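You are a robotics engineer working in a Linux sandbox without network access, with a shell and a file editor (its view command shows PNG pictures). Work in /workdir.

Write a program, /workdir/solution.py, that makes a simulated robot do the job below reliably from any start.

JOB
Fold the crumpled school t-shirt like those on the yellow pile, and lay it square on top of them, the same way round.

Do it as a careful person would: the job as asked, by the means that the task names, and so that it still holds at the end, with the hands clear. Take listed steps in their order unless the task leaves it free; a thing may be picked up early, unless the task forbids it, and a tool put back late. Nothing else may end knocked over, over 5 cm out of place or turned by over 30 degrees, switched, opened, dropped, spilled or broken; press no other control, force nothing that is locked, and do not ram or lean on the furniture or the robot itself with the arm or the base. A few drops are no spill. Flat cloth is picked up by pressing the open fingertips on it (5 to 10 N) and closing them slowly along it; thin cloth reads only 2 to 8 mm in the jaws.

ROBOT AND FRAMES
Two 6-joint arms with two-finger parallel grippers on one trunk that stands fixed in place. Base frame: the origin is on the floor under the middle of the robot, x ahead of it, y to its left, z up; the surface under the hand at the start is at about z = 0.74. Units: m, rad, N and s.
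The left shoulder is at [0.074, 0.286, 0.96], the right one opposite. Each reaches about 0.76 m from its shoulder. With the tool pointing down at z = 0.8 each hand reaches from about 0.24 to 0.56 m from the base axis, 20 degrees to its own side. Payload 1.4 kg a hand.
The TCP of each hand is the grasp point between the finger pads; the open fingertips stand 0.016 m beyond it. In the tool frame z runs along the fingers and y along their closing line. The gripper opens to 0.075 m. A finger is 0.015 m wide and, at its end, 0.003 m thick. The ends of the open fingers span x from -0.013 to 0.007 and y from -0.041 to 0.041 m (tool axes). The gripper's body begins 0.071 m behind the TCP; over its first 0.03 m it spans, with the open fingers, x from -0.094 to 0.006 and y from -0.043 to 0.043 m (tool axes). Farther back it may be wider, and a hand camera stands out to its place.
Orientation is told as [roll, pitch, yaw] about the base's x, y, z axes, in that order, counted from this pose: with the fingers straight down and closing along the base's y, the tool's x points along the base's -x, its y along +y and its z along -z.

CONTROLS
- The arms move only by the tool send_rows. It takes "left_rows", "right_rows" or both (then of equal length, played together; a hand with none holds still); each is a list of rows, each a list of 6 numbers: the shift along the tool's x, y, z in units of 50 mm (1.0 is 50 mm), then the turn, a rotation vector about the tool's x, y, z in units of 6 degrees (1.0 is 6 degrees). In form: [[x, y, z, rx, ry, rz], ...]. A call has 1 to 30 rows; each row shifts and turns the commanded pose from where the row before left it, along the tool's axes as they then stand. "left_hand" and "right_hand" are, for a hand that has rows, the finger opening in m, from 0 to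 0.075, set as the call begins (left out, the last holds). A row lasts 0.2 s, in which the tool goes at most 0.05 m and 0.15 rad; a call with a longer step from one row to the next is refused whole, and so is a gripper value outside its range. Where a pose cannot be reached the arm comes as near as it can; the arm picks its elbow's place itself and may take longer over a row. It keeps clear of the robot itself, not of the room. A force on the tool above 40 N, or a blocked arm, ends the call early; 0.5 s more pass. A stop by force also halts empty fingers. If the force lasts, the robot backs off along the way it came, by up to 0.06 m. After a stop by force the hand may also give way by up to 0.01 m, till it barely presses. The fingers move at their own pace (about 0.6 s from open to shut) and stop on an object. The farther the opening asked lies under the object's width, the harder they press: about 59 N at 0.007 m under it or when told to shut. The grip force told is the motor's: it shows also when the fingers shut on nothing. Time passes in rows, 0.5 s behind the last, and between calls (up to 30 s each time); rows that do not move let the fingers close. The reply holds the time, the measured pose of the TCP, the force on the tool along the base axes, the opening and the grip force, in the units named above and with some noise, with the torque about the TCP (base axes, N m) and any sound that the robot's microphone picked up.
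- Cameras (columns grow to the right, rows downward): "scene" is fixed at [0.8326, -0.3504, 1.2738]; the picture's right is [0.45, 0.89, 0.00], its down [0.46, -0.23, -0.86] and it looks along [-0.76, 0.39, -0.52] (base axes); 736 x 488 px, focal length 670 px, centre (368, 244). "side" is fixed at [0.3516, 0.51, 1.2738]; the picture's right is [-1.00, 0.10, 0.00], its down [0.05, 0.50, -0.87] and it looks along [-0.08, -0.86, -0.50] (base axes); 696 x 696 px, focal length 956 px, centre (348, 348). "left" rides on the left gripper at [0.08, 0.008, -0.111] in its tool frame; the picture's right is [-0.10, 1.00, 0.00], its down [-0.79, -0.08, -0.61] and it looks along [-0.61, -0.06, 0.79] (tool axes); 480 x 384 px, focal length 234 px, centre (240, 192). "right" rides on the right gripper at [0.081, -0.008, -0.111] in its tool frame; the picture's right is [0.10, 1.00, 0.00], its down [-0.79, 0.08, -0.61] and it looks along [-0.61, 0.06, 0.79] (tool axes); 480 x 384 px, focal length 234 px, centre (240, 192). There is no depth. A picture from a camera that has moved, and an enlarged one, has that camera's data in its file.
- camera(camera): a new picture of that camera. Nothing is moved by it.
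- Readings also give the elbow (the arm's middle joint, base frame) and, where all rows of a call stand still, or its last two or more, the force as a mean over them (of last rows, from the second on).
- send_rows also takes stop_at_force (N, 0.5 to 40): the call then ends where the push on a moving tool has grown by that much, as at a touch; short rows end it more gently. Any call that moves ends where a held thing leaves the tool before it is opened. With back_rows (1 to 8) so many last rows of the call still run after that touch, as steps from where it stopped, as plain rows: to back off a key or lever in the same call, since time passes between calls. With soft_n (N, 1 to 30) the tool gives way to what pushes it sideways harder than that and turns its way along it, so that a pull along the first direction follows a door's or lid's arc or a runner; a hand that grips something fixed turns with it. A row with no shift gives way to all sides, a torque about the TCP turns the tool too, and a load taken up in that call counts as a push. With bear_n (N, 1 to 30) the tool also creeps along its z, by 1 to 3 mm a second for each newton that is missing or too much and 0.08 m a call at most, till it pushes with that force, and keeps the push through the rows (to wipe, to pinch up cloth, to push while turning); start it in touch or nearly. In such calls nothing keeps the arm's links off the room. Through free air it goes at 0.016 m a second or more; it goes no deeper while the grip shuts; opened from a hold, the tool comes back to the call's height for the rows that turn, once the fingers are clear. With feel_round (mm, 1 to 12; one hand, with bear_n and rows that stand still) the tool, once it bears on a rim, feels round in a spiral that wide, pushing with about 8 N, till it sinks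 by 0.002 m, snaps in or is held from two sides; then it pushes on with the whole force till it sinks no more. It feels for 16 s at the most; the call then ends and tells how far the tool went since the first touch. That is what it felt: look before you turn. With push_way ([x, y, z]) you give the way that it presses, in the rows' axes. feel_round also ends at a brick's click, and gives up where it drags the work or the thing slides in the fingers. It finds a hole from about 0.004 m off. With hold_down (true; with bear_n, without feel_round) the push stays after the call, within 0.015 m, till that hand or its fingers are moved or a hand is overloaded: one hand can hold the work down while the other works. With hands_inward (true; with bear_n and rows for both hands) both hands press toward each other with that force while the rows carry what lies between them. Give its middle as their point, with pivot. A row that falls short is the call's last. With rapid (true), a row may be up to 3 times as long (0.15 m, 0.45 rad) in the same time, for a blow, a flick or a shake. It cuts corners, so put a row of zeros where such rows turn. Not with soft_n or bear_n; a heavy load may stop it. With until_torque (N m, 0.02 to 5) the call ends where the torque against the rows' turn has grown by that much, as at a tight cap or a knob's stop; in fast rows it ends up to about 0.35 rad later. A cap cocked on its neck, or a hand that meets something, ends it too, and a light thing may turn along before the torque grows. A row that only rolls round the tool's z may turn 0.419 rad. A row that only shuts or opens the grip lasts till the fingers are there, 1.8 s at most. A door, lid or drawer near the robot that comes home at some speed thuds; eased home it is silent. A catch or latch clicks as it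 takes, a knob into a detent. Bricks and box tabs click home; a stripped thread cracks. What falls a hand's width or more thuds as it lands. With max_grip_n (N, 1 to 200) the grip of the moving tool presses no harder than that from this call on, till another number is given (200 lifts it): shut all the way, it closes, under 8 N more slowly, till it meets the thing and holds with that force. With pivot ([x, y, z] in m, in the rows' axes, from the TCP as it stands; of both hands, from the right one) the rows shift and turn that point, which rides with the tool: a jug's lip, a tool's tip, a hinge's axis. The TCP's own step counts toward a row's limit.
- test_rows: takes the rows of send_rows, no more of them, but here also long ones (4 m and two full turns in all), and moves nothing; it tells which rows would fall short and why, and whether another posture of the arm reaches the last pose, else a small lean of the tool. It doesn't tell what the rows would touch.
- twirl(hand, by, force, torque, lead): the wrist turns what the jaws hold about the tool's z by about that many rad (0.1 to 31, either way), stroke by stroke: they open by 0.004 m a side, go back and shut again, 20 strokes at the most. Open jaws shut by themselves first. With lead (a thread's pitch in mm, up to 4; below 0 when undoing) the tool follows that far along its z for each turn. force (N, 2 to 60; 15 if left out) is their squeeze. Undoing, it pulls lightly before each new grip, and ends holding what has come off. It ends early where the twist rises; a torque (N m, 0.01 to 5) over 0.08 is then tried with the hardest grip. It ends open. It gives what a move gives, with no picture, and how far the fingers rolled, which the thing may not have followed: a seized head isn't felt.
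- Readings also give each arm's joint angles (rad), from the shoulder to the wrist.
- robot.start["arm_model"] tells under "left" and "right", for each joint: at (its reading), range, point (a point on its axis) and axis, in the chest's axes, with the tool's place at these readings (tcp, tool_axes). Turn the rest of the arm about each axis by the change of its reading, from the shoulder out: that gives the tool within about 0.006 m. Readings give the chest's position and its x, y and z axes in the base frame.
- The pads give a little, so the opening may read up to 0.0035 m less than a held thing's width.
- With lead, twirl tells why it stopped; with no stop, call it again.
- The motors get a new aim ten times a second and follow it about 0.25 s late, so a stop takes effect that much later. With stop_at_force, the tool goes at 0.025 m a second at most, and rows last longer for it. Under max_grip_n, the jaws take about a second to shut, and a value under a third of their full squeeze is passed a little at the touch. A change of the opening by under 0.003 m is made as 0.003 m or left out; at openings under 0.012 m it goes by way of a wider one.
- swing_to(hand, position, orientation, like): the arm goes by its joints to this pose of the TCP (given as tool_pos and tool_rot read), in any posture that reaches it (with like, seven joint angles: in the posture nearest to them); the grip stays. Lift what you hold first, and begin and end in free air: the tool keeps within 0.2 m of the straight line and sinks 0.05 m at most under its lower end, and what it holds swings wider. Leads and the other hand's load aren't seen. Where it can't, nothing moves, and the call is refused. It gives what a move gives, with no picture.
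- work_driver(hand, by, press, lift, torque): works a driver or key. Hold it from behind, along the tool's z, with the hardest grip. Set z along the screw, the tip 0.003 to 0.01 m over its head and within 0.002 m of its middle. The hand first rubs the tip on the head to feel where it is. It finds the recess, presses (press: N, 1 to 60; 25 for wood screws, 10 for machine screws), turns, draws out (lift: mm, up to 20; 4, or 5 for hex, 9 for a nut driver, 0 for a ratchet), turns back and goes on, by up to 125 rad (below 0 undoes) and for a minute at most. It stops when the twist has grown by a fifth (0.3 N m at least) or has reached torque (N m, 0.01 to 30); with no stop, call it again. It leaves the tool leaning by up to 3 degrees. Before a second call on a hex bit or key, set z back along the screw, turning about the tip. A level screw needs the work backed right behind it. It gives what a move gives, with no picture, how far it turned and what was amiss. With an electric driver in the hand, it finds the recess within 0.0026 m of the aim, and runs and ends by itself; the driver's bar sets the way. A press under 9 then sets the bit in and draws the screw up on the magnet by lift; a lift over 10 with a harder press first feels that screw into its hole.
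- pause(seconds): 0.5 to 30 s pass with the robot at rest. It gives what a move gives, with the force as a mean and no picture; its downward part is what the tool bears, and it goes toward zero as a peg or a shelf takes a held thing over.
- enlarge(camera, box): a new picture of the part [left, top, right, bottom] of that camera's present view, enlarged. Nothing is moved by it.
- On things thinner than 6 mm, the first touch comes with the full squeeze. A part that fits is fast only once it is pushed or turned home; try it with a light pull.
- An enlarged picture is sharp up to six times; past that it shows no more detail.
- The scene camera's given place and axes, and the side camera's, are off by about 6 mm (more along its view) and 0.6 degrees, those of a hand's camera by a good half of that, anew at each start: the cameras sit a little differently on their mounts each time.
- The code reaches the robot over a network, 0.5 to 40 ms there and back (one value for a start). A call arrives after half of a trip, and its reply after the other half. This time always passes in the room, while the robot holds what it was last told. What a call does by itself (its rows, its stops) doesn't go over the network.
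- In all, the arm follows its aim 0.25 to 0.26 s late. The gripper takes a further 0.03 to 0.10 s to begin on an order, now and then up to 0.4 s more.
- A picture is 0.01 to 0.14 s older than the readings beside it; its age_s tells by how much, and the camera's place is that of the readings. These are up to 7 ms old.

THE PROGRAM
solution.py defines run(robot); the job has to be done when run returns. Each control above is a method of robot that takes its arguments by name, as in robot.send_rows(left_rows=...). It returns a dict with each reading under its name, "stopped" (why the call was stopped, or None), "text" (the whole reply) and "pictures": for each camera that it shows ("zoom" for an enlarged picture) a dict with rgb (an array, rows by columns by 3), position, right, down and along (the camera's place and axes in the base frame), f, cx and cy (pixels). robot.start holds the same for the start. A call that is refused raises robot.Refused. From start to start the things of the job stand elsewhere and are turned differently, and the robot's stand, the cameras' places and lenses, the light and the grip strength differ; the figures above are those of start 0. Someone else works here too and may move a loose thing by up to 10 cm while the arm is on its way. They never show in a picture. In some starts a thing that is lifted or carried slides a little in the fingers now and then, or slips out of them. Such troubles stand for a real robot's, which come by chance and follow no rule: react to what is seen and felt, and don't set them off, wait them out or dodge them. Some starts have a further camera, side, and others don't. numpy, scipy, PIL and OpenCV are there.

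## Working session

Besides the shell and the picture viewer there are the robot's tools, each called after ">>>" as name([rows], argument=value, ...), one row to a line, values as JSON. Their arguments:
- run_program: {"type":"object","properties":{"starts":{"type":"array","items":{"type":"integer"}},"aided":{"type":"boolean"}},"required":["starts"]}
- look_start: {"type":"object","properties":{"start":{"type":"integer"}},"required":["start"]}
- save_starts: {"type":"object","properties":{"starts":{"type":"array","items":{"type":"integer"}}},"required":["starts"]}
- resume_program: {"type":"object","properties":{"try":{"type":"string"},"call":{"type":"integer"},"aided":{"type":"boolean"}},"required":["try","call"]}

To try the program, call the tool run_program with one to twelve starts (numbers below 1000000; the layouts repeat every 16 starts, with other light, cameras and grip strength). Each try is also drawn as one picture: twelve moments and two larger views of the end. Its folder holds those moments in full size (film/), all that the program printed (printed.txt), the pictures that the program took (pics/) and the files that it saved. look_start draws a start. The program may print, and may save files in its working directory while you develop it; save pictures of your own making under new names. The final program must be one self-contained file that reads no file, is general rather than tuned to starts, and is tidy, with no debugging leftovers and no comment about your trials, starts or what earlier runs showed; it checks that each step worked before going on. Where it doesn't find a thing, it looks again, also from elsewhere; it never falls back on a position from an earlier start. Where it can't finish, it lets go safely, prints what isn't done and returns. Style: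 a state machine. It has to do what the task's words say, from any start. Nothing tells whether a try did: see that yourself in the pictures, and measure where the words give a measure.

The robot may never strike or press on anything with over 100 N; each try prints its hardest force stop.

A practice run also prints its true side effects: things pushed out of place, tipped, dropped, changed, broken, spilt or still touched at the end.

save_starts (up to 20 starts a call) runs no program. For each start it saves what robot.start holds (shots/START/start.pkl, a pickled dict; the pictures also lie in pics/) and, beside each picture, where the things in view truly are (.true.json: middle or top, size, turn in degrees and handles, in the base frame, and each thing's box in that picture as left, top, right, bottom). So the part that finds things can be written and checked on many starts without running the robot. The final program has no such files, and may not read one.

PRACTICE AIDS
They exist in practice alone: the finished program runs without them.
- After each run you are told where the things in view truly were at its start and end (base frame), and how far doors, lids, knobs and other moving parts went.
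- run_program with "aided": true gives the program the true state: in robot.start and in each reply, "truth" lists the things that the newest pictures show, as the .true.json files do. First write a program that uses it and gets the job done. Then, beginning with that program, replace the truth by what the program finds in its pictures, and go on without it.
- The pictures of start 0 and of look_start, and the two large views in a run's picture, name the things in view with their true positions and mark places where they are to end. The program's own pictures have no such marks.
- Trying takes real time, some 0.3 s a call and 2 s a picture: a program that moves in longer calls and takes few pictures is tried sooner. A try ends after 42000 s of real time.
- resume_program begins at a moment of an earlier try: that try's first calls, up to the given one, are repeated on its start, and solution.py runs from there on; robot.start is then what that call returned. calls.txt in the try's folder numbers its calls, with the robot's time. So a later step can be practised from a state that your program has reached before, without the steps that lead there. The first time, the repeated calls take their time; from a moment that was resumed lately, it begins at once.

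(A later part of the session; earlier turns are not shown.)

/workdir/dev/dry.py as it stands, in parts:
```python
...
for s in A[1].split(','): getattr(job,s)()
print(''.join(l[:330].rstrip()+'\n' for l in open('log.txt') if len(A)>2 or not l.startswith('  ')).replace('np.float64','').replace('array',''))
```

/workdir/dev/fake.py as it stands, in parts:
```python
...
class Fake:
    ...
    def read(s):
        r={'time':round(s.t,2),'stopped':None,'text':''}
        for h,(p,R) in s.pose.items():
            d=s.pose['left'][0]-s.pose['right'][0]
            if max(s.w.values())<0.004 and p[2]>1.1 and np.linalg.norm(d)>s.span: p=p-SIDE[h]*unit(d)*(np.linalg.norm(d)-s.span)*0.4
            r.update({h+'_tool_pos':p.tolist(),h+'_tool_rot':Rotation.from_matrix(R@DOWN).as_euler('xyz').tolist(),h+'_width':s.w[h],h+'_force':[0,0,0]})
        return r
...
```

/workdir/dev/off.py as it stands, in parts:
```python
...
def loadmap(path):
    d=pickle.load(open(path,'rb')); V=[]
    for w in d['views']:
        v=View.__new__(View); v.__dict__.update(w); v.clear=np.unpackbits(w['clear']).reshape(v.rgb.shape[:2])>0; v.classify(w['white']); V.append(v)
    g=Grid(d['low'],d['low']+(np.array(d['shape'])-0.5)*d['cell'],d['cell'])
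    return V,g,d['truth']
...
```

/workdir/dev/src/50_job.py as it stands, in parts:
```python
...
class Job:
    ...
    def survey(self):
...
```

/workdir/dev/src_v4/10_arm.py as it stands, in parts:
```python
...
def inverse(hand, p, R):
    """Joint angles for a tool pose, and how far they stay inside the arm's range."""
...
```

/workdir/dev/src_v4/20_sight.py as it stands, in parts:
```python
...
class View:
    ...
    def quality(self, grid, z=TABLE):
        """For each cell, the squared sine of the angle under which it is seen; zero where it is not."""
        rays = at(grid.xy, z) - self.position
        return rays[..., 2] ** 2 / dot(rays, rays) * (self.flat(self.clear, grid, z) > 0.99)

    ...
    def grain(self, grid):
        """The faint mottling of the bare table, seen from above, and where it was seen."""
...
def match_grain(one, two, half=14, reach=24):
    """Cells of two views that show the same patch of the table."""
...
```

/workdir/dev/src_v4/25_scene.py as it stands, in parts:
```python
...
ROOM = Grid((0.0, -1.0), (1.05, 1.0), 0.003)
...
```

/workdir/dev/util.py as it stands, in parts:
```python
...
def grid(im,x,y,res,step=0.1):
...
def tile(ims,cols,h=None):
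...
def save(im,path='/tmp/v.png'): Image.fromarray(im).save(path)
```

View /tmp/v.png

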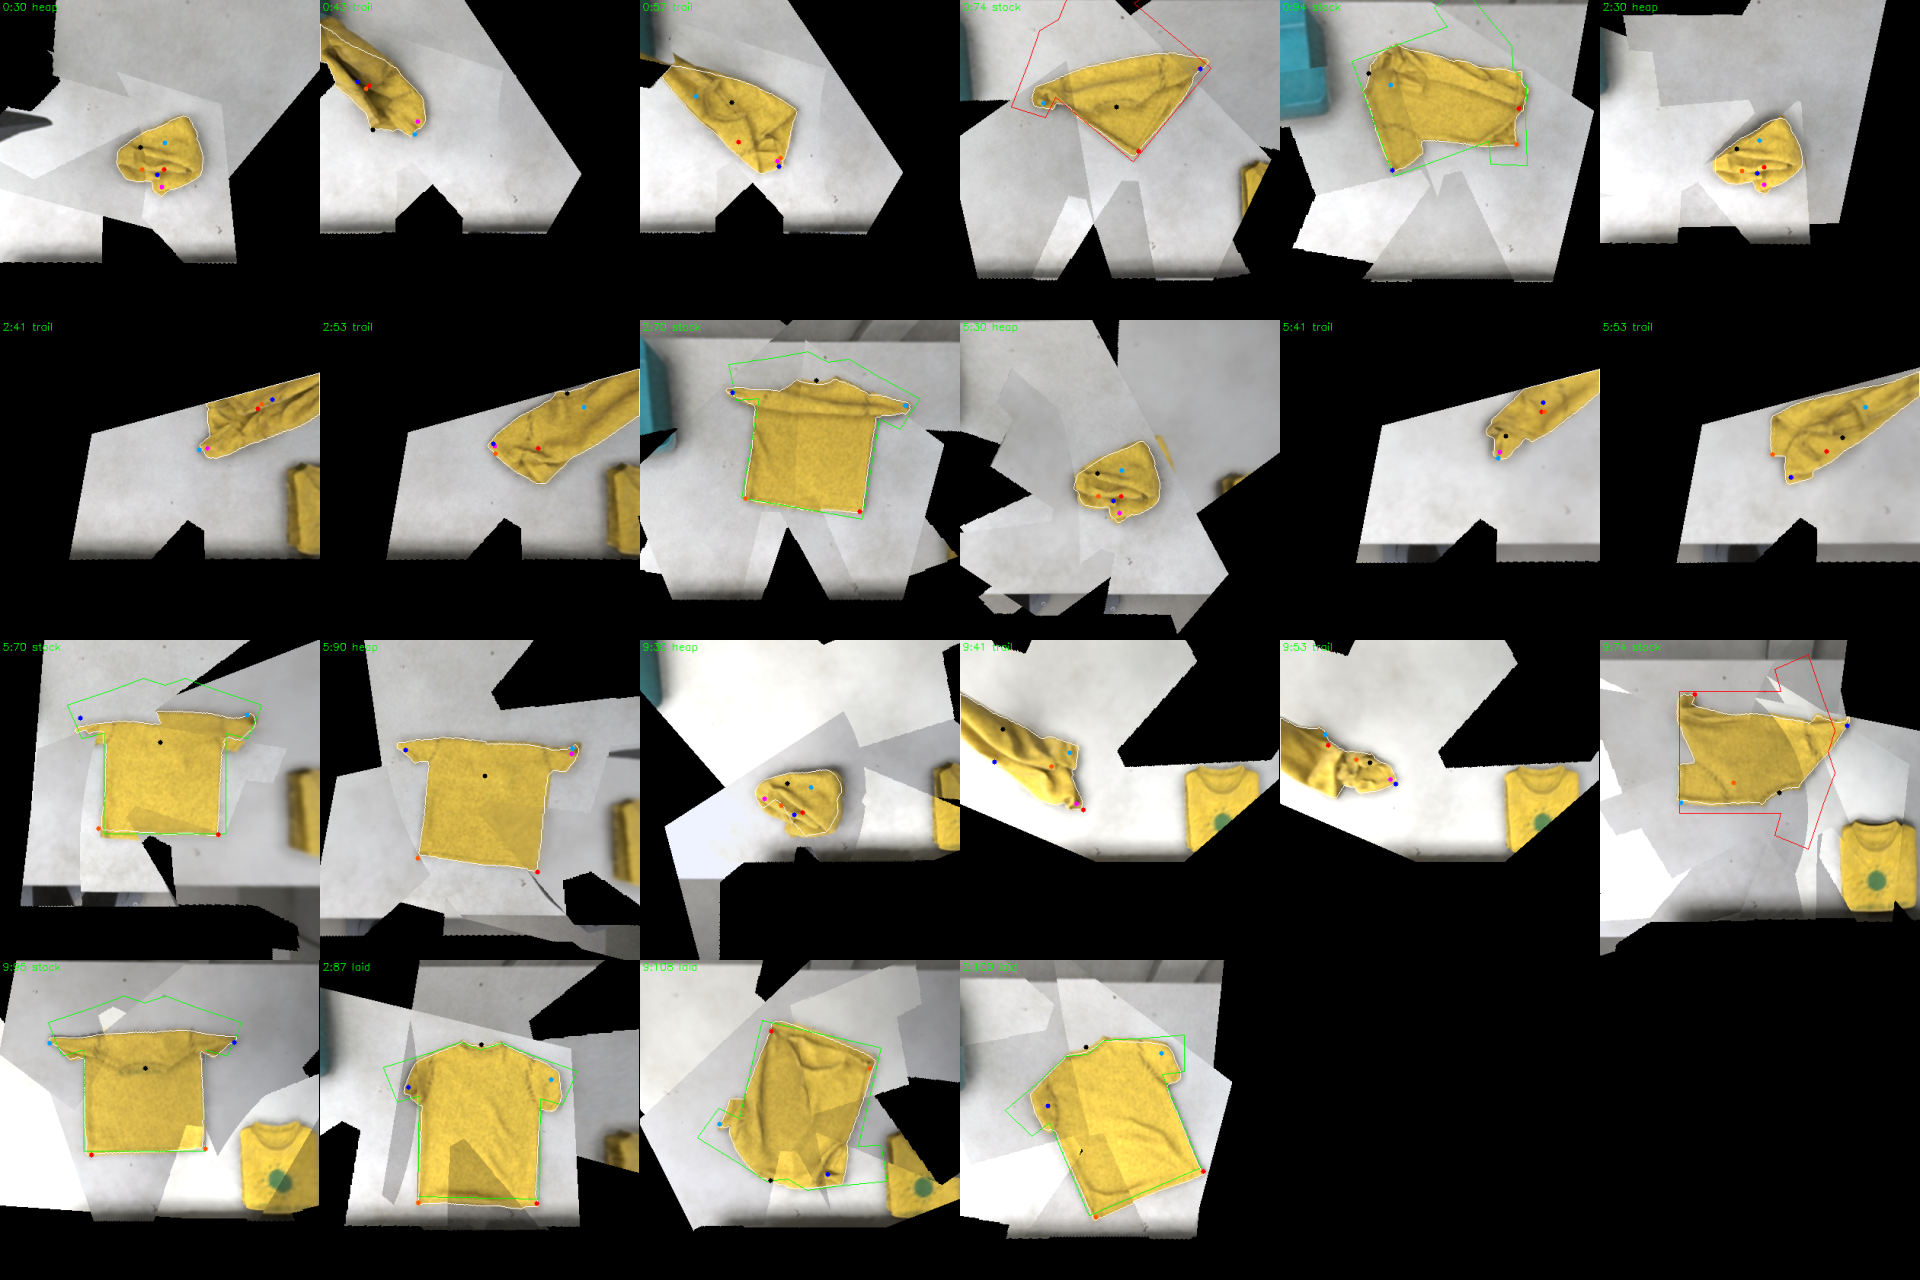

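```bash
cd /workdir; cat dev/big.py dev/off.py; ls runs/009_start5 runs/010_start5 runs/008_start5 | tr '\n' ' '; echo; ls runs/010_start5/pics | head -40 | tr '\n' ' '; echo; cat runs/010_start5/pics/$(ls runs/010_start5/pics | grep json | sed -n 6p); echo; sed 's/np.float64//g; s/array//g' runs/024_start2/log.txt | cut -c1-260
```

```text
"""big.py COLS H reach files... : sharp maps of kept states"""
exec(open('/workdir/dev/off.py').read())
def bigmap(f,reach=0.3,cell=0.001,z=0.746,best=False):
    V,g,t=loadmap(f); ch=Map(V,g); b=ch.blobs()
    c=np.array(t['own_corners'])[:,:2].mean(0) if t else g.xy[b[0]].mean(0)
    b=min(b,key=lambda m:np.linalg.norm(g.xy[m].mean(0)-c)); p=g.xy[b]; c=(p.min(0)+p.max(0))/2
    G=around(c,reach,cell); M=Map(V,G,z)
    im=np.ascontiguousarray(np.clip((M.colour*0.98)**1.3*255,0,255).astype('u1'))
    if t:
        for p,col in zip(t['own_corners']+[t['neck']],[(255,0,0),(255,90,0),(0,0,255),(0,160,255),(0,0,0)]): cv2.circle(im,tuple(int(v) for v in G.index(p)[::-1]),4,col,-1)
    im=np.ascontiguousarray(im[::-1,::-1]); cv2.putText(im,f.split('runs/')[-1][:-4]+(f" {t['lies_open']} {t['top_z']}" if t else ''),(3,16),0,0.55,(255,0,255),1); return im
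if __name__=='__main__':
    save(tile([bigmap(f,float(sys.argv[3])) for f in sys.argv[4:]],int(sys.argv[1]),int(sys.argv[2])))
import sys,pickle,time,glob; sys.path.insert(0,'/workdir/dev')
from util import *
np.set_printoptions(precision=3, suppress=True, linewidth=200)
exec(''.join(open(f).read() for f in sorted(glob.glob('/workdir/dev/src/*.py'))))
def views008(s,pick=(1,2,3,6,9,10,12)):
    L=pickle.load(open(f'/workdir/runs/008_start{s}/log.pkl','rb'))
    L=[l for l in L if l[0] in SIDE][2:]
    arms={h:Arm(h,L[0][2]) for h in SIDE}; V=[]
    for k,(c,p,r,t) in enumerate(L):
        if k//2 in pick:
            for a in arms.values(): a.note(r)
            V.append(View(c,p,arms))
    for h in SIDE:
        w=table_white([v for v in V if v.hand==h])
        for v in V:
            if v.hand==h: v.classify(w)
    return V,arms,L
def loadmap(path):
    d=pickle.load(open(path,'rb')); V=[]
    for w in d['views']:
        v=View.__new__(View); v.__dict__.update(w); v.clear=np.unpackbits(w['clear']).reshape(v.rgb.shape[:2])>0; v.classify(w['white']); V.append(v)
    g=Grid(d['low'],d['low']+(np.array(d['shape'])-0.5)*d['cell'],d['cell'])
    return V,g,d['truth']
def loadstate(path):
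    ns=globals()
    class U(pickle.Unpickler):
        def find_class(s,m,n): return ns[n] if n in ns and m not in('numpy','builtins') and isinstance(ns[n],type) else super().find_class(m,n)
    return U(open(path,'rb')).load()[0]
runs/008_start5: calls.txt film film.png log.pkl pics printed.txt solution.py  runs/009_start5: calls.txt film film.png log.txt m0021_survey.pkl m0021_survey.png m0024_heap.pkl m0024_heap.png m0034_trail.pkl m0034_trail.png m0046_trail.pkl m0046_trail.png m0058_diag.pkl m0058_diag.png pics printed.txt solution.py state_0021_take_tip.key state_0021_take_tip.pkl state_0029_trail.key state_0029_trail.pkl state_0041_trail.key state_0041_trail.pkl state_0050_lay_open.key state_0050_lay_open.pkl state_0058_after_open.key state_0058_after_open.pkl state_0074_end.key state_0074_end.pkl  runs/010_start5: calls.txt film film.png log.txt m0027_pile.pkl m0027_pile.png m0027_survey.pkl m0027_survey.png m0030_heap.pkl m0030_heap.png m0041_trail.pkl m0041_trail.png m0053_trail.pkl m0053_trail.png m0070_side.pkl m0070_side.png m0070_stock.pkl m0070_stock.png m0090_heap.pkl m0090_heap.png m0101_trail.pkl m0101_trail.png m0113_trail.pkl m0113_trail.png m0135_stock.pkl m0135_stock.png pics printed.txt s0037_hang_scene.jpg s0038_hang_side.jpg s0049_hang_scene.jpg s0050_hang_side.jpg s0063_spread_scene.jpg s0064_spread_side.jpg s0097_hang_scene.jpg s0098_hang_side.jpg s0109_hang_scene.jpg s0110_hang_side.jpg s0123_spread_scene.jpg s0124_spread_side.jpg s0145_spread_scene.jpg s0146_spread_side.jpg solution.py state_0027_take_tip.key state_0027_take_tip.pkl state_0035_trail.key state_0035_trail.pkl state_0047_trail.key state_0047_trail.pkl state_0057_spread.key state_0057_spread.pkl state_0070_take_side.key state_0070_take_side.pkl state_0070_take_stock.key state_0070_take_stock.pkl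 state_0087_take_tip.key state_0087_take_tip.pkl state_0095_trail.key state_0095_trail.pkl state_0107_trail.key state_0107_trail.pkl state_0117_spread.key state_0117_spread.pkl state_0135_take_stock.key state_0135_take_stock.pkl state_0141_spread.key state_0141_spread.pkl state_0149_end.key state_0149_end.pkl 
000_left.json 000_left.png 000_right.json 000_right.png 000_scene.json 000_scene.png 000_side.json 000_side.png 002_left.json 002_left.png 003_right.json 003_right.png 005_left.json 005_left.png 006_right.json 006_right.png 008_left.json 008_left.png 009_right.json 009_right.png 012_left.json 012_left.png 013_right.json 013_right.png 015_left.json 015_left.png 016_right.json 016_right.png 018_left.json 018_left.png 019_right.json 019_right.png 021_left.json 021_left.png 022_right.json 022_right.png 025_right.json 025_right.png 027_right.json 027_right.png 
{"position": [0.1615, -0.2387, 1.131], "right": [-0.6511, 0.7591, 0.0024], "down": [0.6008, 0.5133, 0.6127], "along": [0.4638, 0.4004, -0.7904], "f": 233.6, "cx": 240.0, "cy": 192.0, "age_s": 0.095}
resumed /workdir/runs/023_start2/state_0141_stage.key 211.3 ['stopped', 'text', 'time', 'left_tool_pos', 'left_tool_rot', 'left_force', 'left_torque', 'left_width', 'left_finger_force', 'left_joint angles', 'left_elbow', 'right_tool_pos', 'right_tool_rot', 'ri
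[141 211s 0] STATE stage
[141 211s 0] packet [ 0.41  -0.037] [0.431 0.903] 0.22311298193794865 0.18504922466975213 0.9984768935121303
[141 211s 0] packet truth [[0.415, -0.075, 0.741], [0.375, -0.04, 0.741], [0.45, -0.033, 0.747], [0.387, 0.008, 0.762]] [0.471, 0.057, 0.742] 0.29 0.779
[141 211s 1] shove right 0.03 [1.047 0.    0.   ] [-0.199  0.257 -0.052] [ 0.41  -0.037  0.74 ] [ 0.545 -0.432  0.74 ]
   142 215.0s dt3.7 real13 l n13 tip[0.297 0.357 0.981] lag[2. 1. 1.] F[-0.1, -1.0, -0.4] w0.0748 | r n13 tip[ 0.41  -0.037  0.812] lag[-0. -0.  2.] F[-5.8, -5.0, -0.8] w0.0748 ['rapid', 'right_hand'] 
   143 216.2s dt1.2 real19 r n3 tip[ 0.408 -0.036  0.753] lag[-2.  1.  8.] F[0.6, -0.1, 9.0] w0.075 [] 
   144 217.1s dt0.9 real28 r n2 tip[ 0.408 -0.036  0.754] lag[-2.  1.  9.] F[3.3, 2.6, 8.3] w0.075 ['bear_n'] 
   145 220.9s dt3.8 real101 r n16 tip[ 0.546 -0.425  0.755] lag[1. 6. 5.] F[1.0, 2.0, 5.7] w0.0746 ['bear_n'] 
   146 222.1s dt1.2 real23 r n3 tip[ 0.536 -0.432  0.848] lag[-9. -0. -2.] F[1.0, -0.2, -2.3] w0.0748 [] 
   147 224.9s dt2.8 real10 l n9 tip[0.358 0.258 1.08 ] lag[0. 0. 1.] F[-2.8, -1.0, -2.6] w0.0748 | r n9 tip[ 0.357 -0.369  1.133] lag[6. 4. 1.] F[0.7, -0.5, -0.4] w0.0748 ['rapid', 'left_hand', 'right_hand'] 
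[149 225s 199] STATE stage
[149 225s 199] packet [ 0.545 -0.428] [-0.995  0.096] 0.21710903298234013 0.177824500100102 0.9960809163889369
[149 225s 199] packet truth [[0.512, -0.436, 0.741], [0.532, -0.386, 0.741], [0.566, -0.456, 0.744], [0.583, -0.384, 0.761]] [0.657, -0.446, 0.742] 0.28 0.778
[149 225s 199] STATE stack
[149 225s 199] packet [ 0.545 -0.428] [-0.995  0.096] 0.21710903298234013 0.177824500100102 0.9960809163889369
[149 225s 199] packet truth [[0.512, -0.436, 0.741], [0.532, -0.386, 0.741], [0.566, -0.456, 0.744], [0.583, -0.384, 0.761]] [0.657, -0.446, 0.742] 0.28 0.778
[149 225s 199] stack right 0.12 [-1.667  0.     0.   ] [ 0.457 -0.419] [ 0.218 -0.417]
   150 228.9s dt4.0 real10 l n14 tip[0.294 0.355 0.979] lag[-1. -2. -2.] F[1.5, 0.1, 1.3] w0.0748 | r n14 tip[ 0.459 -0.418  0.812] lag[1. 1. 2.] F[-0.4, 0.1, 0.4] w0.0398 ['rapid', 'right_hand'] 
   151 230.1s dt1.2 real12 r n3 tip[ 0.461 -0.421  0.746] lag[ 3. -2.  1.] F[0.3, 0.4, 3.0] w0.0398 [] 
   152 231.1s dt1.0 real26 r n2 tip[ 0.461 -0.421  0.744] lag[ 3. -2. -1.] F[-2.3, 0.9, 6.6] w0.0398 ['bear_n'] 
   153 232.8s dt1.7 real61 r n1 tip[ 0.466 -0.419  0.744] lag[ 8. -0.  6.] F[2.2, -2.3, 7.0] w0.0046 ['max_grip_n', 'right_hand'] 
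   154 234.4s dt1.6 real44 r n5 tip[ 0.404 -0.422  0.834] lag[ 6. -3. -1.] F[3.4, -1.6, -0.9] w0.0044 [] 
   157 236.8s dt2.4 real64 r n8 tip[ 0.22  -0.417  0.798] lag[ 1. -0.  3.] F[-0.1, 1.9, 0.0] w0.0044 [] 
   160 237.9s dt1.1 real23 r n1 tip[ 0.217 -0.416  0.799] lag[-2.  1.  3.] F[0.4, 0.0, 1.0] w0.0304 ['right_hand'] 
   161 239.1s dt1.2 real20 r n3 tip[ 0.216 -0.419  0.892] lag[-3. -3.  2.] F[2.7, -0.5, -0.4] w0.0304 [] 
[161 239s 473] STATE check_stack
[161 239s 473] travel plan 6 2.5
   162 242.9s dt3.8 real11 l n15 tip[0.294 0.355 0.98 ] lag[-0. -1. -0.] F[1.3, -0.1, 0.4] w0.0748 | r n15 tip[ 0.352 -0.369  1.129] lag[ 0.  4. -3.] F[-0.8, -0.9, -1.4] w0.075 ['rapid', 'right_hand'] 
[163 243s 485] travel plan 2 0.5
   164 244.3s dt1.4 real3 r n3 tip[ 0.334 -0.256  1.099] lag[ 0.  2. -2.] F[0.8, 1.1, 1.8] w0.075 ['rapid', 'right_hand'] 
   166 246.2s dt1.9 real4 r n5 tip[ 0.36  -0.437  0.989] lag[-2.  2.  2.] F[-2.8, 0.5, -2.4] w0.075 ['rapid', 'right_hand'] 
[167 246s 495] stacked truth [[0.384, -0.45, 0.787], [0.39, -0.38, 0.788], [0.335, -0.445, 0.798], [0.336, -0.374, 0.802]] [0.403, -0.437, 0.779] 0.26 0.822
[167 246s 495] STATE test_shove
[167 246s 495] shove right 0.0 [-0.524  0.     0.   ] [-0.274  0.     0.   ] [ 0.299 -0.417  0.78 ] [ 0.314 -0.397  0.78 ]
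   168 248.8s dt2.6 real6 l n7 tip[0.294 0.355 0.981] lag[-0. -1. -0.] F[-1.0, -0.7, -1.3] w0.0748 | r n7 tip[ 0.297 -0.42   0.852] lag[-2. -3.  2.] F[-1.5, 1.5, 1.4] w0.075 ['rapid', 'right_hand'] 
   169 249.9s dt1.1 real18 r n3 tip[ 0.299 -0.416  0.789] lag[0. 1. 4.] F[2.3, -2.4, 15.1] w0.075 [] 
   170 250.9s dt1.0 real36 r n2 tip[ 0.299 -0.416  0.791] lag[0. 1. 6.] F[-1.0, -0.9, 6.8] w0.075 ['bear_n'] 
   171 252.1s dt1.2 real52 r n3 tip[ 0.311 -0.402  0.792] lag[-3. -5.  4.] F[-3.1, -3.6, 6.1] w0.0746 ['bear_n'] 
   172 253.3s dt1.2 real36 r n3 tip[ 0.314 -0.395  0.891] lag[0. 2. 1.] F[3.3, -1.2, 0.0] w0.075 [] 
   173 255.9s dt2.6 real10 r n9 tip[ 0.353 -0.373  1.131] lag[ 2. -1. -1.] F[-0.3, -0.1, -1.7] w0.075 ['rapid', 'right_hand'] 
   175 257.3s dt1.4 real4 r n3 tip[ 0.33  -0.255  1.1  ] lag[-4.  3. -0.] F[1.4, -0.1, 1.5] w0.075 ['rapid', 'right_hand'] 
   177 259.1s dt1.8 real4 r n5 tip[ 0.36  -0.443  0.99 ] lag[-3. -4.  3.] F[-3.9, -0.9, -2.4] w0.075 ['rapid', 'right_hand'] 
[178 259s 665] stacked truth [[0.392, -0.436, 0.785], [0.392, -0.36, 0.787], [0.345, -0.43, 0.8], [0.338, -0.358, 0.8]] [0.406, -0.412, 0.772] 0.25 0.82
[178 259s 665] END
```

```bash
cd /workdir; cat > /tmp/cal.py <<'E'
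exec(open('/workdir/dev/off.py').read())
import os
class A: pass
def report(V,grid,tag):
    G=[v.grain(grid) for v in V]; out={}
    for i,j in zip(*np.triu_indices(len(V),1)):
        p=match_grain(G[i],G[j])
        if len(p): out.setdefault(V[i].hand[0]+V[j].hand[0] if V[i].hand<=V[j].hand else 'lr',[]).append((len(p),np.median(np.linalg.norm(p[:,:2]-p[:,2:],axis=1))*grid.cell*1000))
    print(tag,{k:(len(v),sum(n for n,_ in v),round(float(np.median([m for _,m in v])),1),round(float(max(m for _,m in v)),1)) for k,v in out.items()})
for d in sorted(glob.glob('/workdir/runs/010*'))+sorted(glob.glob('/workdir/runs/009*')):
    f=glob.glob(d+'/m*survey.pkl')[0]; V,g,t=loadmap(f); report(V,ROOM,os.path.basename(d)+' survey')
    W=[]
    for f in sorted(glob.glob(d+'/m*.pkl')):
        if 'survey' in f or 'side' in f: continue
        W+=loadmap(f)[0]
    report(W[:16],ROOM,'      later')
E
time python3 /tmp/cal.py
```

```text
010_start0 survey {'ll': (19, 205, 2.0, 4.4), 'lr': (19, 164, 1.7, 16.7), 'rr': (19, 245, 1.5, 2.6)}
      later {'rr': (45, 666, 1.7, 18.4), 'lr': (45, 546, 2.2, 5.7), 'll': (10, 210, 3.3, 4.7)}
010_start2 survey {'ll': (20, 227, 1.6, 3.5), 'lr': (15, 126, 1.8, 4.2), 'rr': (14, 153, 2.0, 5.9)}
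      later {'rr': (14, 174, 2.1, 4.4), 'lr': (26, 401, 3.3, 6.2), 'll': (15, 222, 2.1, 4.2)}
010_start5 survey {'lr': (23, 475, 1.6, 3.0), 'll': (16, 332, 1.8, 10.3), 'rr': (15, 156, 2.0, 7.2)}
      later {'rr': (13, 124, 10.3, 85.1), 'lr': (52, 660, 7.4, 80.6), 'll': (36, 1540, 2.4, 12.5)}
010_start9 survey {'ll': (21, 535, 1.4, 2.7), 'lr': (28, 479, 1.3, 2.9), 'rr': (20, 268, 1.7, 3.8)}
      later {'rr': (45, 1763, 2.5, 6.9), 'lr': (60, 1049, 5.8, 11.0), 'll': (12, 184, 2.1, 6.0)}
009_start0 survey {'ll': (18, 204, 1.7, 3.8), 'lr': (20, 172, 1.8, 8.6), 'rr': (20, 268, 1.5, 3.1)}
      later {'lr': (50, 540, 3.2, 10.5), 'rr': (26, 461, 5.3, 8.8), 'll': (15, 311, 1.6, 2.1)}
009_start1 survey {'lr': (26, 399, 2.0, 5.3), 'll': (15, 213, 1.4, 3.0), 'rr': (18, 219, 1.9, 3.6)}
      later {'lr': (31, 379, 6.2, 58.7), 'll': (32, 1123, 4.4, 23.5), 'rr': (3, 30, 4.3, 4.8)}
009_start10 survey {'lr': (22, 367, 1.9, 13.1), 'll': (14, 127, 2.0, 3.7), 'rr': (20, 408, 1.7, 2.5)}
      later {'lr': (50, 792, 3.4, 7.9), 'll': (39, 836, 2.6, 25.6), 'rr': (11, 163, 2.4, 7.4)}
009_start12 survey {'lr': (21, 348, 2.0, 3.6), 'll': (20, 505, 1.2, 2.0), 'rr': (9, 103, 1.5, 5.2)}
      later {'lr': (58, 1082, 4.8, 11.2), 'll': (17, 298, 3.2, 8.6), 'rr': (35, 935, 3.0, 5.1)}
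009_start15 survey {'ll': (21, 319, 1.4, 2.9), 'lr': (22, 378, 1.6, 4.0), 'rr': (20, 378, 1.5, 3.7)}
      later {'lr': (55, 1236, 3.1, 9.5), 'll': (30, 832, 2.3, 4.6), 'rr': (18, 496, 4.0, 9.4)}
009_start2 survey {'ll': (21, 212, 1.3, 2.8), 'lr': (14, 114, 2.0, 3.4), 'rr': (13, 127, 1.8, 3.6)}
      later {'lr': (49, 728, 4.3, 9.0), 'll': (30, 466, 2.7, 6.4), 'rr': (13, 245, 3.1, 5.7)}
009_start3 survey {'lr': (22, 396, 2.2, 12.5), 'll': (14, 246, 1.8, 8.2), 'rr': (19, 198, 2.3, 4.1)}
      later {'lr': (57, 1221, 8.5, 18.4), 'll': (45, 2078, 3.4, 7.0), 'rr': (13, 317, 2.7, 4.4)}
009_start4 survey {'ll': (17, 181, 1.8, 9.2), 'lr': (9, 70, 2.2, 5.5), 'rr': (2, 23, 39.1, 71.2)}
      later {'lr': (50, 497, 30.9, 43.5), 'll': (14, 330, 3.6, 4.9), 'rr': (38, 924, 5.7, 21.2)}
009_start5 survey {'lr': (24, 498, 1.9, 3.3), 'll': (16, 333, 1.7, 3.8), 'rr': (16, 185, 2.3, 6.7)}
      later {'lr': (8, 162, 6.4, 10.1), 'll': (6, 309, 3.9, 14.5)}
009_start7 survey {'ll': (21, 566, 1.1, 2.0), 'lr': (23, 440, 1.4, 3.1), 'rr': (19, 268, 1.6, 4.5)}
      later {'lr': (58, 2503, 4.2, 30.1), 'll': (35, 2593, 3.4, 7.8), 'rr': (21, 976, 7.2, 33.0)}
009_start8 survey {'ll': (21, 613, 1.2, 1.8), 'lr': (24, 534, 1.6, 5.4), 'rr': (15, 237, 1.6, 2.9)}
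      later {'lr': (22, 466, 4.1, 6.0), 'll': (6, 181, 1.7, 2.6), 'rr': (15, 363, 2.9, 8.1)}
009_start9 survey {'ll': (20, 524, 1.3, 3.3), 'lr': (28, 464, 1.3, 3.5), 'rr': (20, 275, 1.5, 2.4)}
      later {'lr': (58, 1332, 7.3, 15.9), 'll': (14, 482, 2.9, 5.0), 'rr': (34, 1445, 3.4, 15.0)}
real	0m56.254s
user	0m55.090s
sys	0m1.812s
```

```bash
cd /workdir; cat > /tmp/cal2.py <<'E'
exec(open('/workdir/dev/off.py').read())
import os
for d in sys.argv[1:]:
    d='/workdir/runs/'+d; print(d)
    V,g,t=loadmap(glob.glob(d+'/m*survey.pkl')[0]); G=[v.grain(ROOM) for v in V]
    wt=[v.quality(ROOM)**2*g[1] for v,g in zip(V,G)]; W=sum(wt)+1e-9; mos=(sum(w*g[0] for w,g in zip(wt,G))/W).astype('f4'),(W>0.02).astype('f4')
    for f in sorted(glob.glob(d+'/m*.pkl')):
        if 'survey' in f or 'side' in f: continue
        for v in loadmap(f)[0]:
            p=match_grain(v.grain(ROOM),mos); q=inverse(v.hand,*v.read)[0]
            m=(p[:,2:]-p[:,:2])*3
            print('  ',os.path.basename(f),v.hand,len(p),m.mean(0).round(1) if len(p) else '',m.std(0).round(1) if len(p) else '',q.round(2))
E
python3 /tmp/cal2.py 010_start5 009_start3 009_start7 009_start4 009_start9
```

```text
/workdir/runs/010_start5
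   m0027_pile.pkl right 23 [9.6 4.5] [2.9 3.1] [-0.08 -0.22  1.35  1.42 -0.49 -1.91]
   m0027_pile.pkl right 12 [6.1 0.1] [2.1 2.2] [-0.48  0.19  1.24  0.98 -0.33 -1.9 ]
   m0027_pile.pkl right 17 [3.6 2.1] [1.7 3. ] [-0.59  0.45  1.17  1.15 -0.35 -1.59]
   m0030_heap.pkl left 64 [0.4 4.6] [2.7 1.9] [-0.61  0.84  0.68  1.28 -0.55 -1.59]
   m0030_heap.pkl right 61 [7.8 7.3] [3.7 3. ] [ 0.19 -0.27  1.7   1.23 -0.21 -1.87]
   m0041_trail.pkl left 61 [ 1.2 -0.8] [1.3 1.2] [-0.92  0.09  1.03  1.37 -0.04  1.94]
   m0053_trail.pkl left 54 [ 0.5 -1. ] [1.7 1.6] [-0.92  0.1   1.02  1.37 -0.03  1.94]
   m0070_stock.pkl left 31 [4.8 0. ] [2.5 1.8] [-0.71  0.24  0.87  1.28 -0.24  1.94]
   m0070_stock.pkl right 37 [31.5 10.1] [11.8  5.1] [0.02 0.04 1.37 1.3  0.4  1.87]
   m0090_heap.pkl left 45 [ 1.6 -0.5] [1.3 2.1] [-1.05  0.08  1.16  1.23  0.15  1.94]
   m0090_heap.pkl right 22 [-6.3  4.5] [1.9 1.9] [0.06 0.29 1.01 1.37 0.27 1.68]
   m0101_trail.pkl left 36 [ 0.4 -1.1] [1.8 1.6] [-0.93  0.09  1.04  1.37 -0.03  1.94]
   m0113_trail.pkl left 48 [ 1.1 -0.8] [1.2 1.3] [-0.92  0.1   1.02  1.37 -0.03  1.94]
   m0135_stock.pkl left 51 [3.4 0.1] [2.  1.7] [-0.76  0.35  0.85  1.38 -0.06  1.76]
   m0135_stock.pkl right 0   [ 0.89 -0.25  1.64  1.44 -0.44 -1.95]
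   m0135_stock.pkl left 102 [ 1.9 -1.1] [1.6 2.1] [-0.44  0.12  1.15  1.27 -0.04  1.7 ]
   m0135_stock.pkl right 33 [-0.4  3. ] [1.8 2.6] [ 0.71  0.67  0.93  1.13 -0.59 -1.94]
/workdir/runs/009_start3
   m0024_heap.pkl left 37 [ 0.2 11. ] [3.  7.7] [-1.11  0.6   1.01  1.02  0.09  1.8 ]
   m0024_heap.pkl right 59 [2.5 1.8] [1.9 1.3] [-0.72 -0.4   1.68  1.36  0.47  1.75]
   m0037_heap.pkl left 94 [-2.1  8.1] [3.1 6.1] [-0.61  0.2   1.02  1.36 -0.01  0.62]
   m0037_heap.pkl right 62 [-1.  -0.4] [1.8 2.2] [ 0.91 -0.27  1.66  1.42 -0.47 -1.94]
   m0047_trail.pkl left 68 [-2.4  1.5] [2.7 2.1] [-0.59  0.23  0.88  1.41 -0.4  -1.58]
   m0059_trail.pkl left 58 [-1.2  0.8] [2.6 1. ] [-0.58  0.2   0.94  1.38 -0.41 -1.56]
   m0071_diag.pkl left 81 [-4.2  6.2] [3.4 4.4] [-0.62  0.21  1.    1.38 -0.01  0.61]
   m0071_diag.pkl right 46 [-1.1 -0.5] [1.8 2.5] [ 1.03 -0.03  1.57  1.23 -0.58 -1.82]
   m0090_heap.pkl left 57 [-4.4 15. ] [3.7 8.3] [-0.89  0.15  1.12  1.43 -0.05  1.59]
   m0090_heap.pkl right 23 [-0.5 -5.1] [2.  7.9] [ 0.74 -0.3   1.89  1.18 -0.25 -1.62]
   m0100_trail.pkl left 56 [-1.6  1.2] [2.7 1.4] [-0.59  0.22  0.91  1.39 -0.39 -1.58]
   m0112_diag.pkl left 79 [-3.7  8. ] [3. 7.] [-0.61  0.19  1.03  1.36 -0.02  0.62]
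   m0112_diag.pkl right 48 [-1.2 -0.5] [1.9 2. ] [ 1.03 -0.02  1.56  1.23 -0.58 -1.81]
   m0130_sleeves.pkl left 40 [-4.  22.2] [ 4.2 11.2] [-0.68  0.63  0.63  1.37 -0.06  0.99]
   m0130_sleeves.pkl right 19 [ 0.4 -1.5] [1.  1.1] [ 1.04 -0.01  1.57  1.22 -0.59 -1.81]
   m0148_hems.pkl left 48 [-3.9 14.1] [ 3.1 11.8] [-0.68  0.58  0.72  1.32 -0.06  0.99]
   m0148_hems.pkl right 22 [-1.1 -1.7] [2.5 2.2] [ 1.04 -0.01  1.56  1.24 -0.58 -1.81]
   m0164_again.pkl left 51 [-3.   4.8] [6.9 4.1] [-0.71 -0.12  1.7   1.36 -0.23 -1.2 ]
   m0164_again.pkl right 44 [-1.2 -0. ] [2.3 2.3] [ 1.04 -0.    1.55  1.23 -0.59 -1.81]
/workdir/runs/009_start7
   m0024_heap.pkl left 71 [-1.3  1.8] [1.8 1.2] [-0.31  0.32  1.36  1.32 -0.5  -1.74]
   m0024_heap.pkl right 95 [-1.1 -1.9] [2.3 1.3] [0.34 0.2  0.96 1.43 0.46 1.1 ]
   m0034_trail.pkl left 121 [2.3 1.7] [1.3 1.6] [-0.12 -0.24  1.6   1.28 -0.53 -1.22]
   m0046_trail.pkl left 120 [1.7 1. ] [1.2 1.1] [-0.15 -0.26  1.61  1.27 -0.53 -1.24]
   m0058_diag.pkl left 157 [ 6.2 -0.3] [2.4 1.5] [-0.86 -0.26  1.54  1.2   0.32  1.78]
   m0058_diag.pkl right 84 [2.4 2.5] [1.1 2. ] [ 0.79 -0.36  1.5   1.4  -0.22 -1.65]
   m0077_heap.pkl left 20 [3.  0.7] [1.2 2.2] [-1.07 -0.38  1.55  1.42  0.2   1.89]
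   m0077_heap.pkl right 67 [-3.2 -7. ] [1.4 3.7] [0.68 0.46 0.93 1.32 0.45 1.44]
   m0087_trail.pkl right 114 [ 4.  -1.7] [1.3 1.4] [-0.03 -0.27  1.4   1.4   0.53  1.56]
   m0099_diag.pkl left 149 [ 6.1 -0.8] [2.3 1.5] [-0.83 -0.26  1.53  1.2   0.29  1.8 ]
   m0099_diag.pkl right 81 [3.4 0.7] [1.5 1.6] [ 0.81 -0.33  1.46  1.43 -0.22 -1.64]
   m0113_sleeves.pkl left 124 [ 4.6 -3. ] [1.8 1.7] [-0.86 -0.25  1.53  1.21  0.32  1.78]
   m0113_sleeves.pkl right 66 [4.  0.3] [1.4 1.6] [ 0.77 -0.35  1.51  1.39 -0.2  -1.68]
   m0127_hems.pkl left 127 [ 4.9 -2.7] [2.  1.8] [-0.85 -0.29  1.57  1.2   0.31  1.8 ]
   m0127_hems.pkl right 54 [21.1 22.7] [5.3 7.2] [ 0.78 -0.34  1.52  1.38 -0.22 -1.66]
   m0141_again.pkl left 143 [ 6.2 -0.3] [2.4 1.4] [-0.85 -0.27  1.55  1.2   0.31  1.79]
   m0141_again.pkl right 69 [3.6 1.5] [1.1 1.7] [ 0.77 -0.34  1.49  1.4  -0.2  -1.67]
/workdir/runs/009_start4
   m0024_heap.pkl left 47 [ 5.7 -1.2] [2.2 1.9] [ 0.09 -0.34  1.38  1.47  0.13 -1.93]
   m0024_heap.pkl right 38 [ -6.1 -30. ] [3.8 7.3] [0.94 0.85 0.62 1.39 0.57 1.78]
   m0034_trail.pkl right 19 [ -4.4 -24.1] [3.6 5.7] [1.03 0.28 0.88 1.28 0.1  1.83]
   m0046_trail.pkl right 19 [ -6.7 -25.4] [6.  7.8] [1.03 0.3  0.83 1.31 0.1  1.83]
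   m0054_heap.pkl left 17 [ 2.3 -1.3] [1.4 1.3] [ 0.78  0.22  1.49  1.4  -0.36 -1.77]
   m0054_heap.pkl right 31 [ -0.7 -31.6] [4. 7.] [0.96 0.39 0.94 1.43 0.36 1.37]
   m0064_trail.pkl right 11 [ -3.2 -22.1] [3.  4.1] [1.04 0.3  0.82 1.32 0.09 1.83]
   m0072_heap.pkl left 19 [ 0.9 -0.1] [1.8 1.5] [ 0.78  0.22  1.47  1.41 -0.36 -1.78]
   m0072_heap.pkl right 34 [ -0.5 -32.7] [3.3 6.8] [0.96 0.4  0.94 1.43 0.36 1.37]
   m0082_trail.pkl right 13 [ -9.6 -28.5] [8.1 8.3] [1.02 0.3  0.83 1.31 0.11 1.82]
   m0094_diag.pkl left 52 [1.8 1.1] [2.  1.9] [ 0.91 -0.28  1.67  1.42 -0.46 -1.93]
   m0094_diag.pkl right 35 [ -0.5 -30.8] [2.6 9.1] [0.96 0.39 0.96 1.42 0.36 1.38]
   m0108_sleeves.pkl left 25 [2.9 1.2] [1.8 1.9] [ 0.92 -0.26  1.66  1.43 -0.47 -1.92]
   m0108_sleeves.pkl right 32 [ -2.6 -33.8] [3.5 4.2] [0.97 0.37 0.98 1.4  0.35 1.38]
   m0122_hems.pkl left 29 [2.4 1.6] [2.3 2. ] [ 0.93 -0.26  1.65  1.43 -0.47 -1.92]
   m0122_hems.pkl right 22 [-18.4 -27.1] [3.4 2.8] [ 1.09  0.25  0.95  1.27 -0.22 -1.81]
   m0136_again.pkl left 48 [2.2 0.4] [2. 2.] [ 0.92 -0.26  1.67  1.43 -0.47 -1.92]
   m0136_again.pkl right 31 [ -1.6 -33.8] [2.9 3.9] [0.96 0.38 0.96 1.42 0.35 1.39]
/workdir/runs/009_start9
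   m0024_heap.pkl left 43 [ 1.3 -0.3] [1.6 1.3] [-0.66 -0.22  1.88  1.45  0.35  1.74]
   m0024_heap.pkl right 113 [-2.5 -4.8] [1.7 2.2] [0.57 0.51 0.66 1.36 0.54 1.85]
   m0034_trail.pkl right 41 [-2.4 -4.8] [2.4 3.2] [0.67 0.48 0.9  1.33 0.45 1.43]
   m0046_trail.pkl right 48 [-1.7 -6. ] [2.  3.4] [0.68 0.47 0.92 1.32 0.45 1.44]
   m0058_diag.pkl left 103 [ 3.6 -3.5] [1.1 2. ] [-0.72 -0.39  1.67  1.37  0.46  1.75]
   m0058_diag.pkl right 98 [-0.7 -7. ] [1.7 2.6] [0.57 0.51 0.69 1.33 0.54 1.85]
   m0072_sleeves.pkl left 49 [3.6 0.4] [1.2 1.3] [ 0.38 -0.41  1.76  1.22 -0.45 -1.93]
   m0072_sleeves.pkl right 57 [-1.4 -3.8] [2.5 2.5] [ 0.8   0.14  1.17  1.09 -0.09 -1.82]
   m0086_hems.pkl left 71 [ 3.4 -3.5] [1.5 2. ] [-0.73 -0.39  1.67  1.36  0.48  1.73]
   m0086_hems.pkl right 65 [-3.2 -5.7] [1.8 2.9] [0.58 0.53 0.63 1.37 0.53 1.85]
   m0106_again.pkl left 110 [ 3.5 -4.2] [1.4 2.2] [-0.72 -0.39  1.66  1.36  0.46  1.76]
   m0106_again.pkl right 100 [-0.1 -6.8] [1.6 2.3] [0.58 0.51 0.67 1.35 0.53 1.84]
   m0106_again.pkl left 31 [ 5.2 -0.1] [1.4 1. ] [0.26 0.04 1.89 1.46 0.23 0.59]
   m0106_again.pkl right 23 [-3.9 -9.7] [3.5 1.4] [1.01 0.58 0.73 1.39 0.44 1.79]
   m0106_again.pkl left 30 [3.7 0.2] [1.2 0.9] [0.26 0.04 1.89 1.46 0.23 0.59]
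   m0106_again.pkl right 27 [-6.9 -8.5] [2.6 2.9] [1.01 0.58 0.75 1.38 0.44 1.79]
```

```bash
cd /workdir; df -h . | tail -1; free -g | head -2; cat > /tmp/t1.py <<'E'
import sys,glob; sys.path.insert(0,'/workdir/dev')
from util import *
fs=sorted(glob.glob('/workdir/runs/010_start*/s*spread_scene.jpg'))+sorted(glob.glob('/workdir/runs/01[348]_start*/s*hem_scene.jpg'))
ims=[]
for f in fs:
    im=np.array(Image.open(f).convert('RGB')); cv2.putText(im,f.split('runs/')[-1][:-4],(3,20),0,0.7,(255,0,255),2); ims.append(im)
save(tile(ims,4,340))
E
python3 /tmp/t1.py; for s in 0 1 2 3 4 5 6 7 8 9 10 11 12 13 14 15; do python3 -c "
import json,glob
f=glob.glob('/workdir/shots/$s/pics/*scene.json')
print($s,[json.load(open(x))[k] for x in f[:1] for k in('position','along','f')], len(glob.glob('/workdir/shots/$s/pics/*side.json')))"; done
```

```text
/dev/vda        252G  5.2G   77G   7% /
               total        used        free      shared  buff/cache   available
Mem:               3           0           3           0           0           3
0 [[0.8326, -0.3504, 1.2738], [-0.7635, 0.3889, -0.5156], 670.4] 1
1 [[0.7813, -0.0181, 1.4511], [-0.6272, -0.3308, -0.7051], 670.4] 1
2 [[0.5595, 0.3616, 1.3763], [-0.459, -0.5772, -0.6753], 670.4] 1
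3 [[0.0768, -0.6326, 1.4072], [0.3222, 0.6328, -0.7041], 670.4] 1
4 [[-0.2799, 0.5096, 1.2912], [0.7929, -0.3878, -0.4701], 670.4] 1
5 [[0.9889, -0.2365, 1.2745], [-0.8571, 0.0518, -0.5125], 670.4] 1
6 [[0.8218, -0.2588, 1.3754], [-0.7107, 0.223, -0.6672], 670.4] 1
7 [[0.5712, 0.444, 1.3217], [-0.3459, -0.7356, -0.5824], 670.4] 1
8 [[0.8723, 0.3152, 1.2663], [-0.8041, -0.3147, -0.5043], 670.4] 1
9 [[0.6319, 0.4162, 1.4541], [-0.5622, -0.3035, -0.7693], 670.4] 1
10 [[0.7593, -0.3708, 1.4709], [-0.5969, 0.1693, -0.7842], 670.4] 1
11 [[0.8353, -0.1428, 1.3711], [-0.7454, 0.1406, -0.6516], 670.4] 1
12 [[1.1732, -0.2229, 1.4726], [-0.7964, 0.2723, -0.5399], 670.4] 1
13 [[0.8364, 0.084, 1.4252], [-0.7248, 0.1962, -0.6604], 670.4] 1
14 [[0.9031, 0.4198, 1.2719], [-0.8218, -0.2387, -0.5173], 670.4] 1
15 [[0.7912, 0.1878, 1.3119], [-0.7753, -0.2379, -0.5851], 653.9] 1
```

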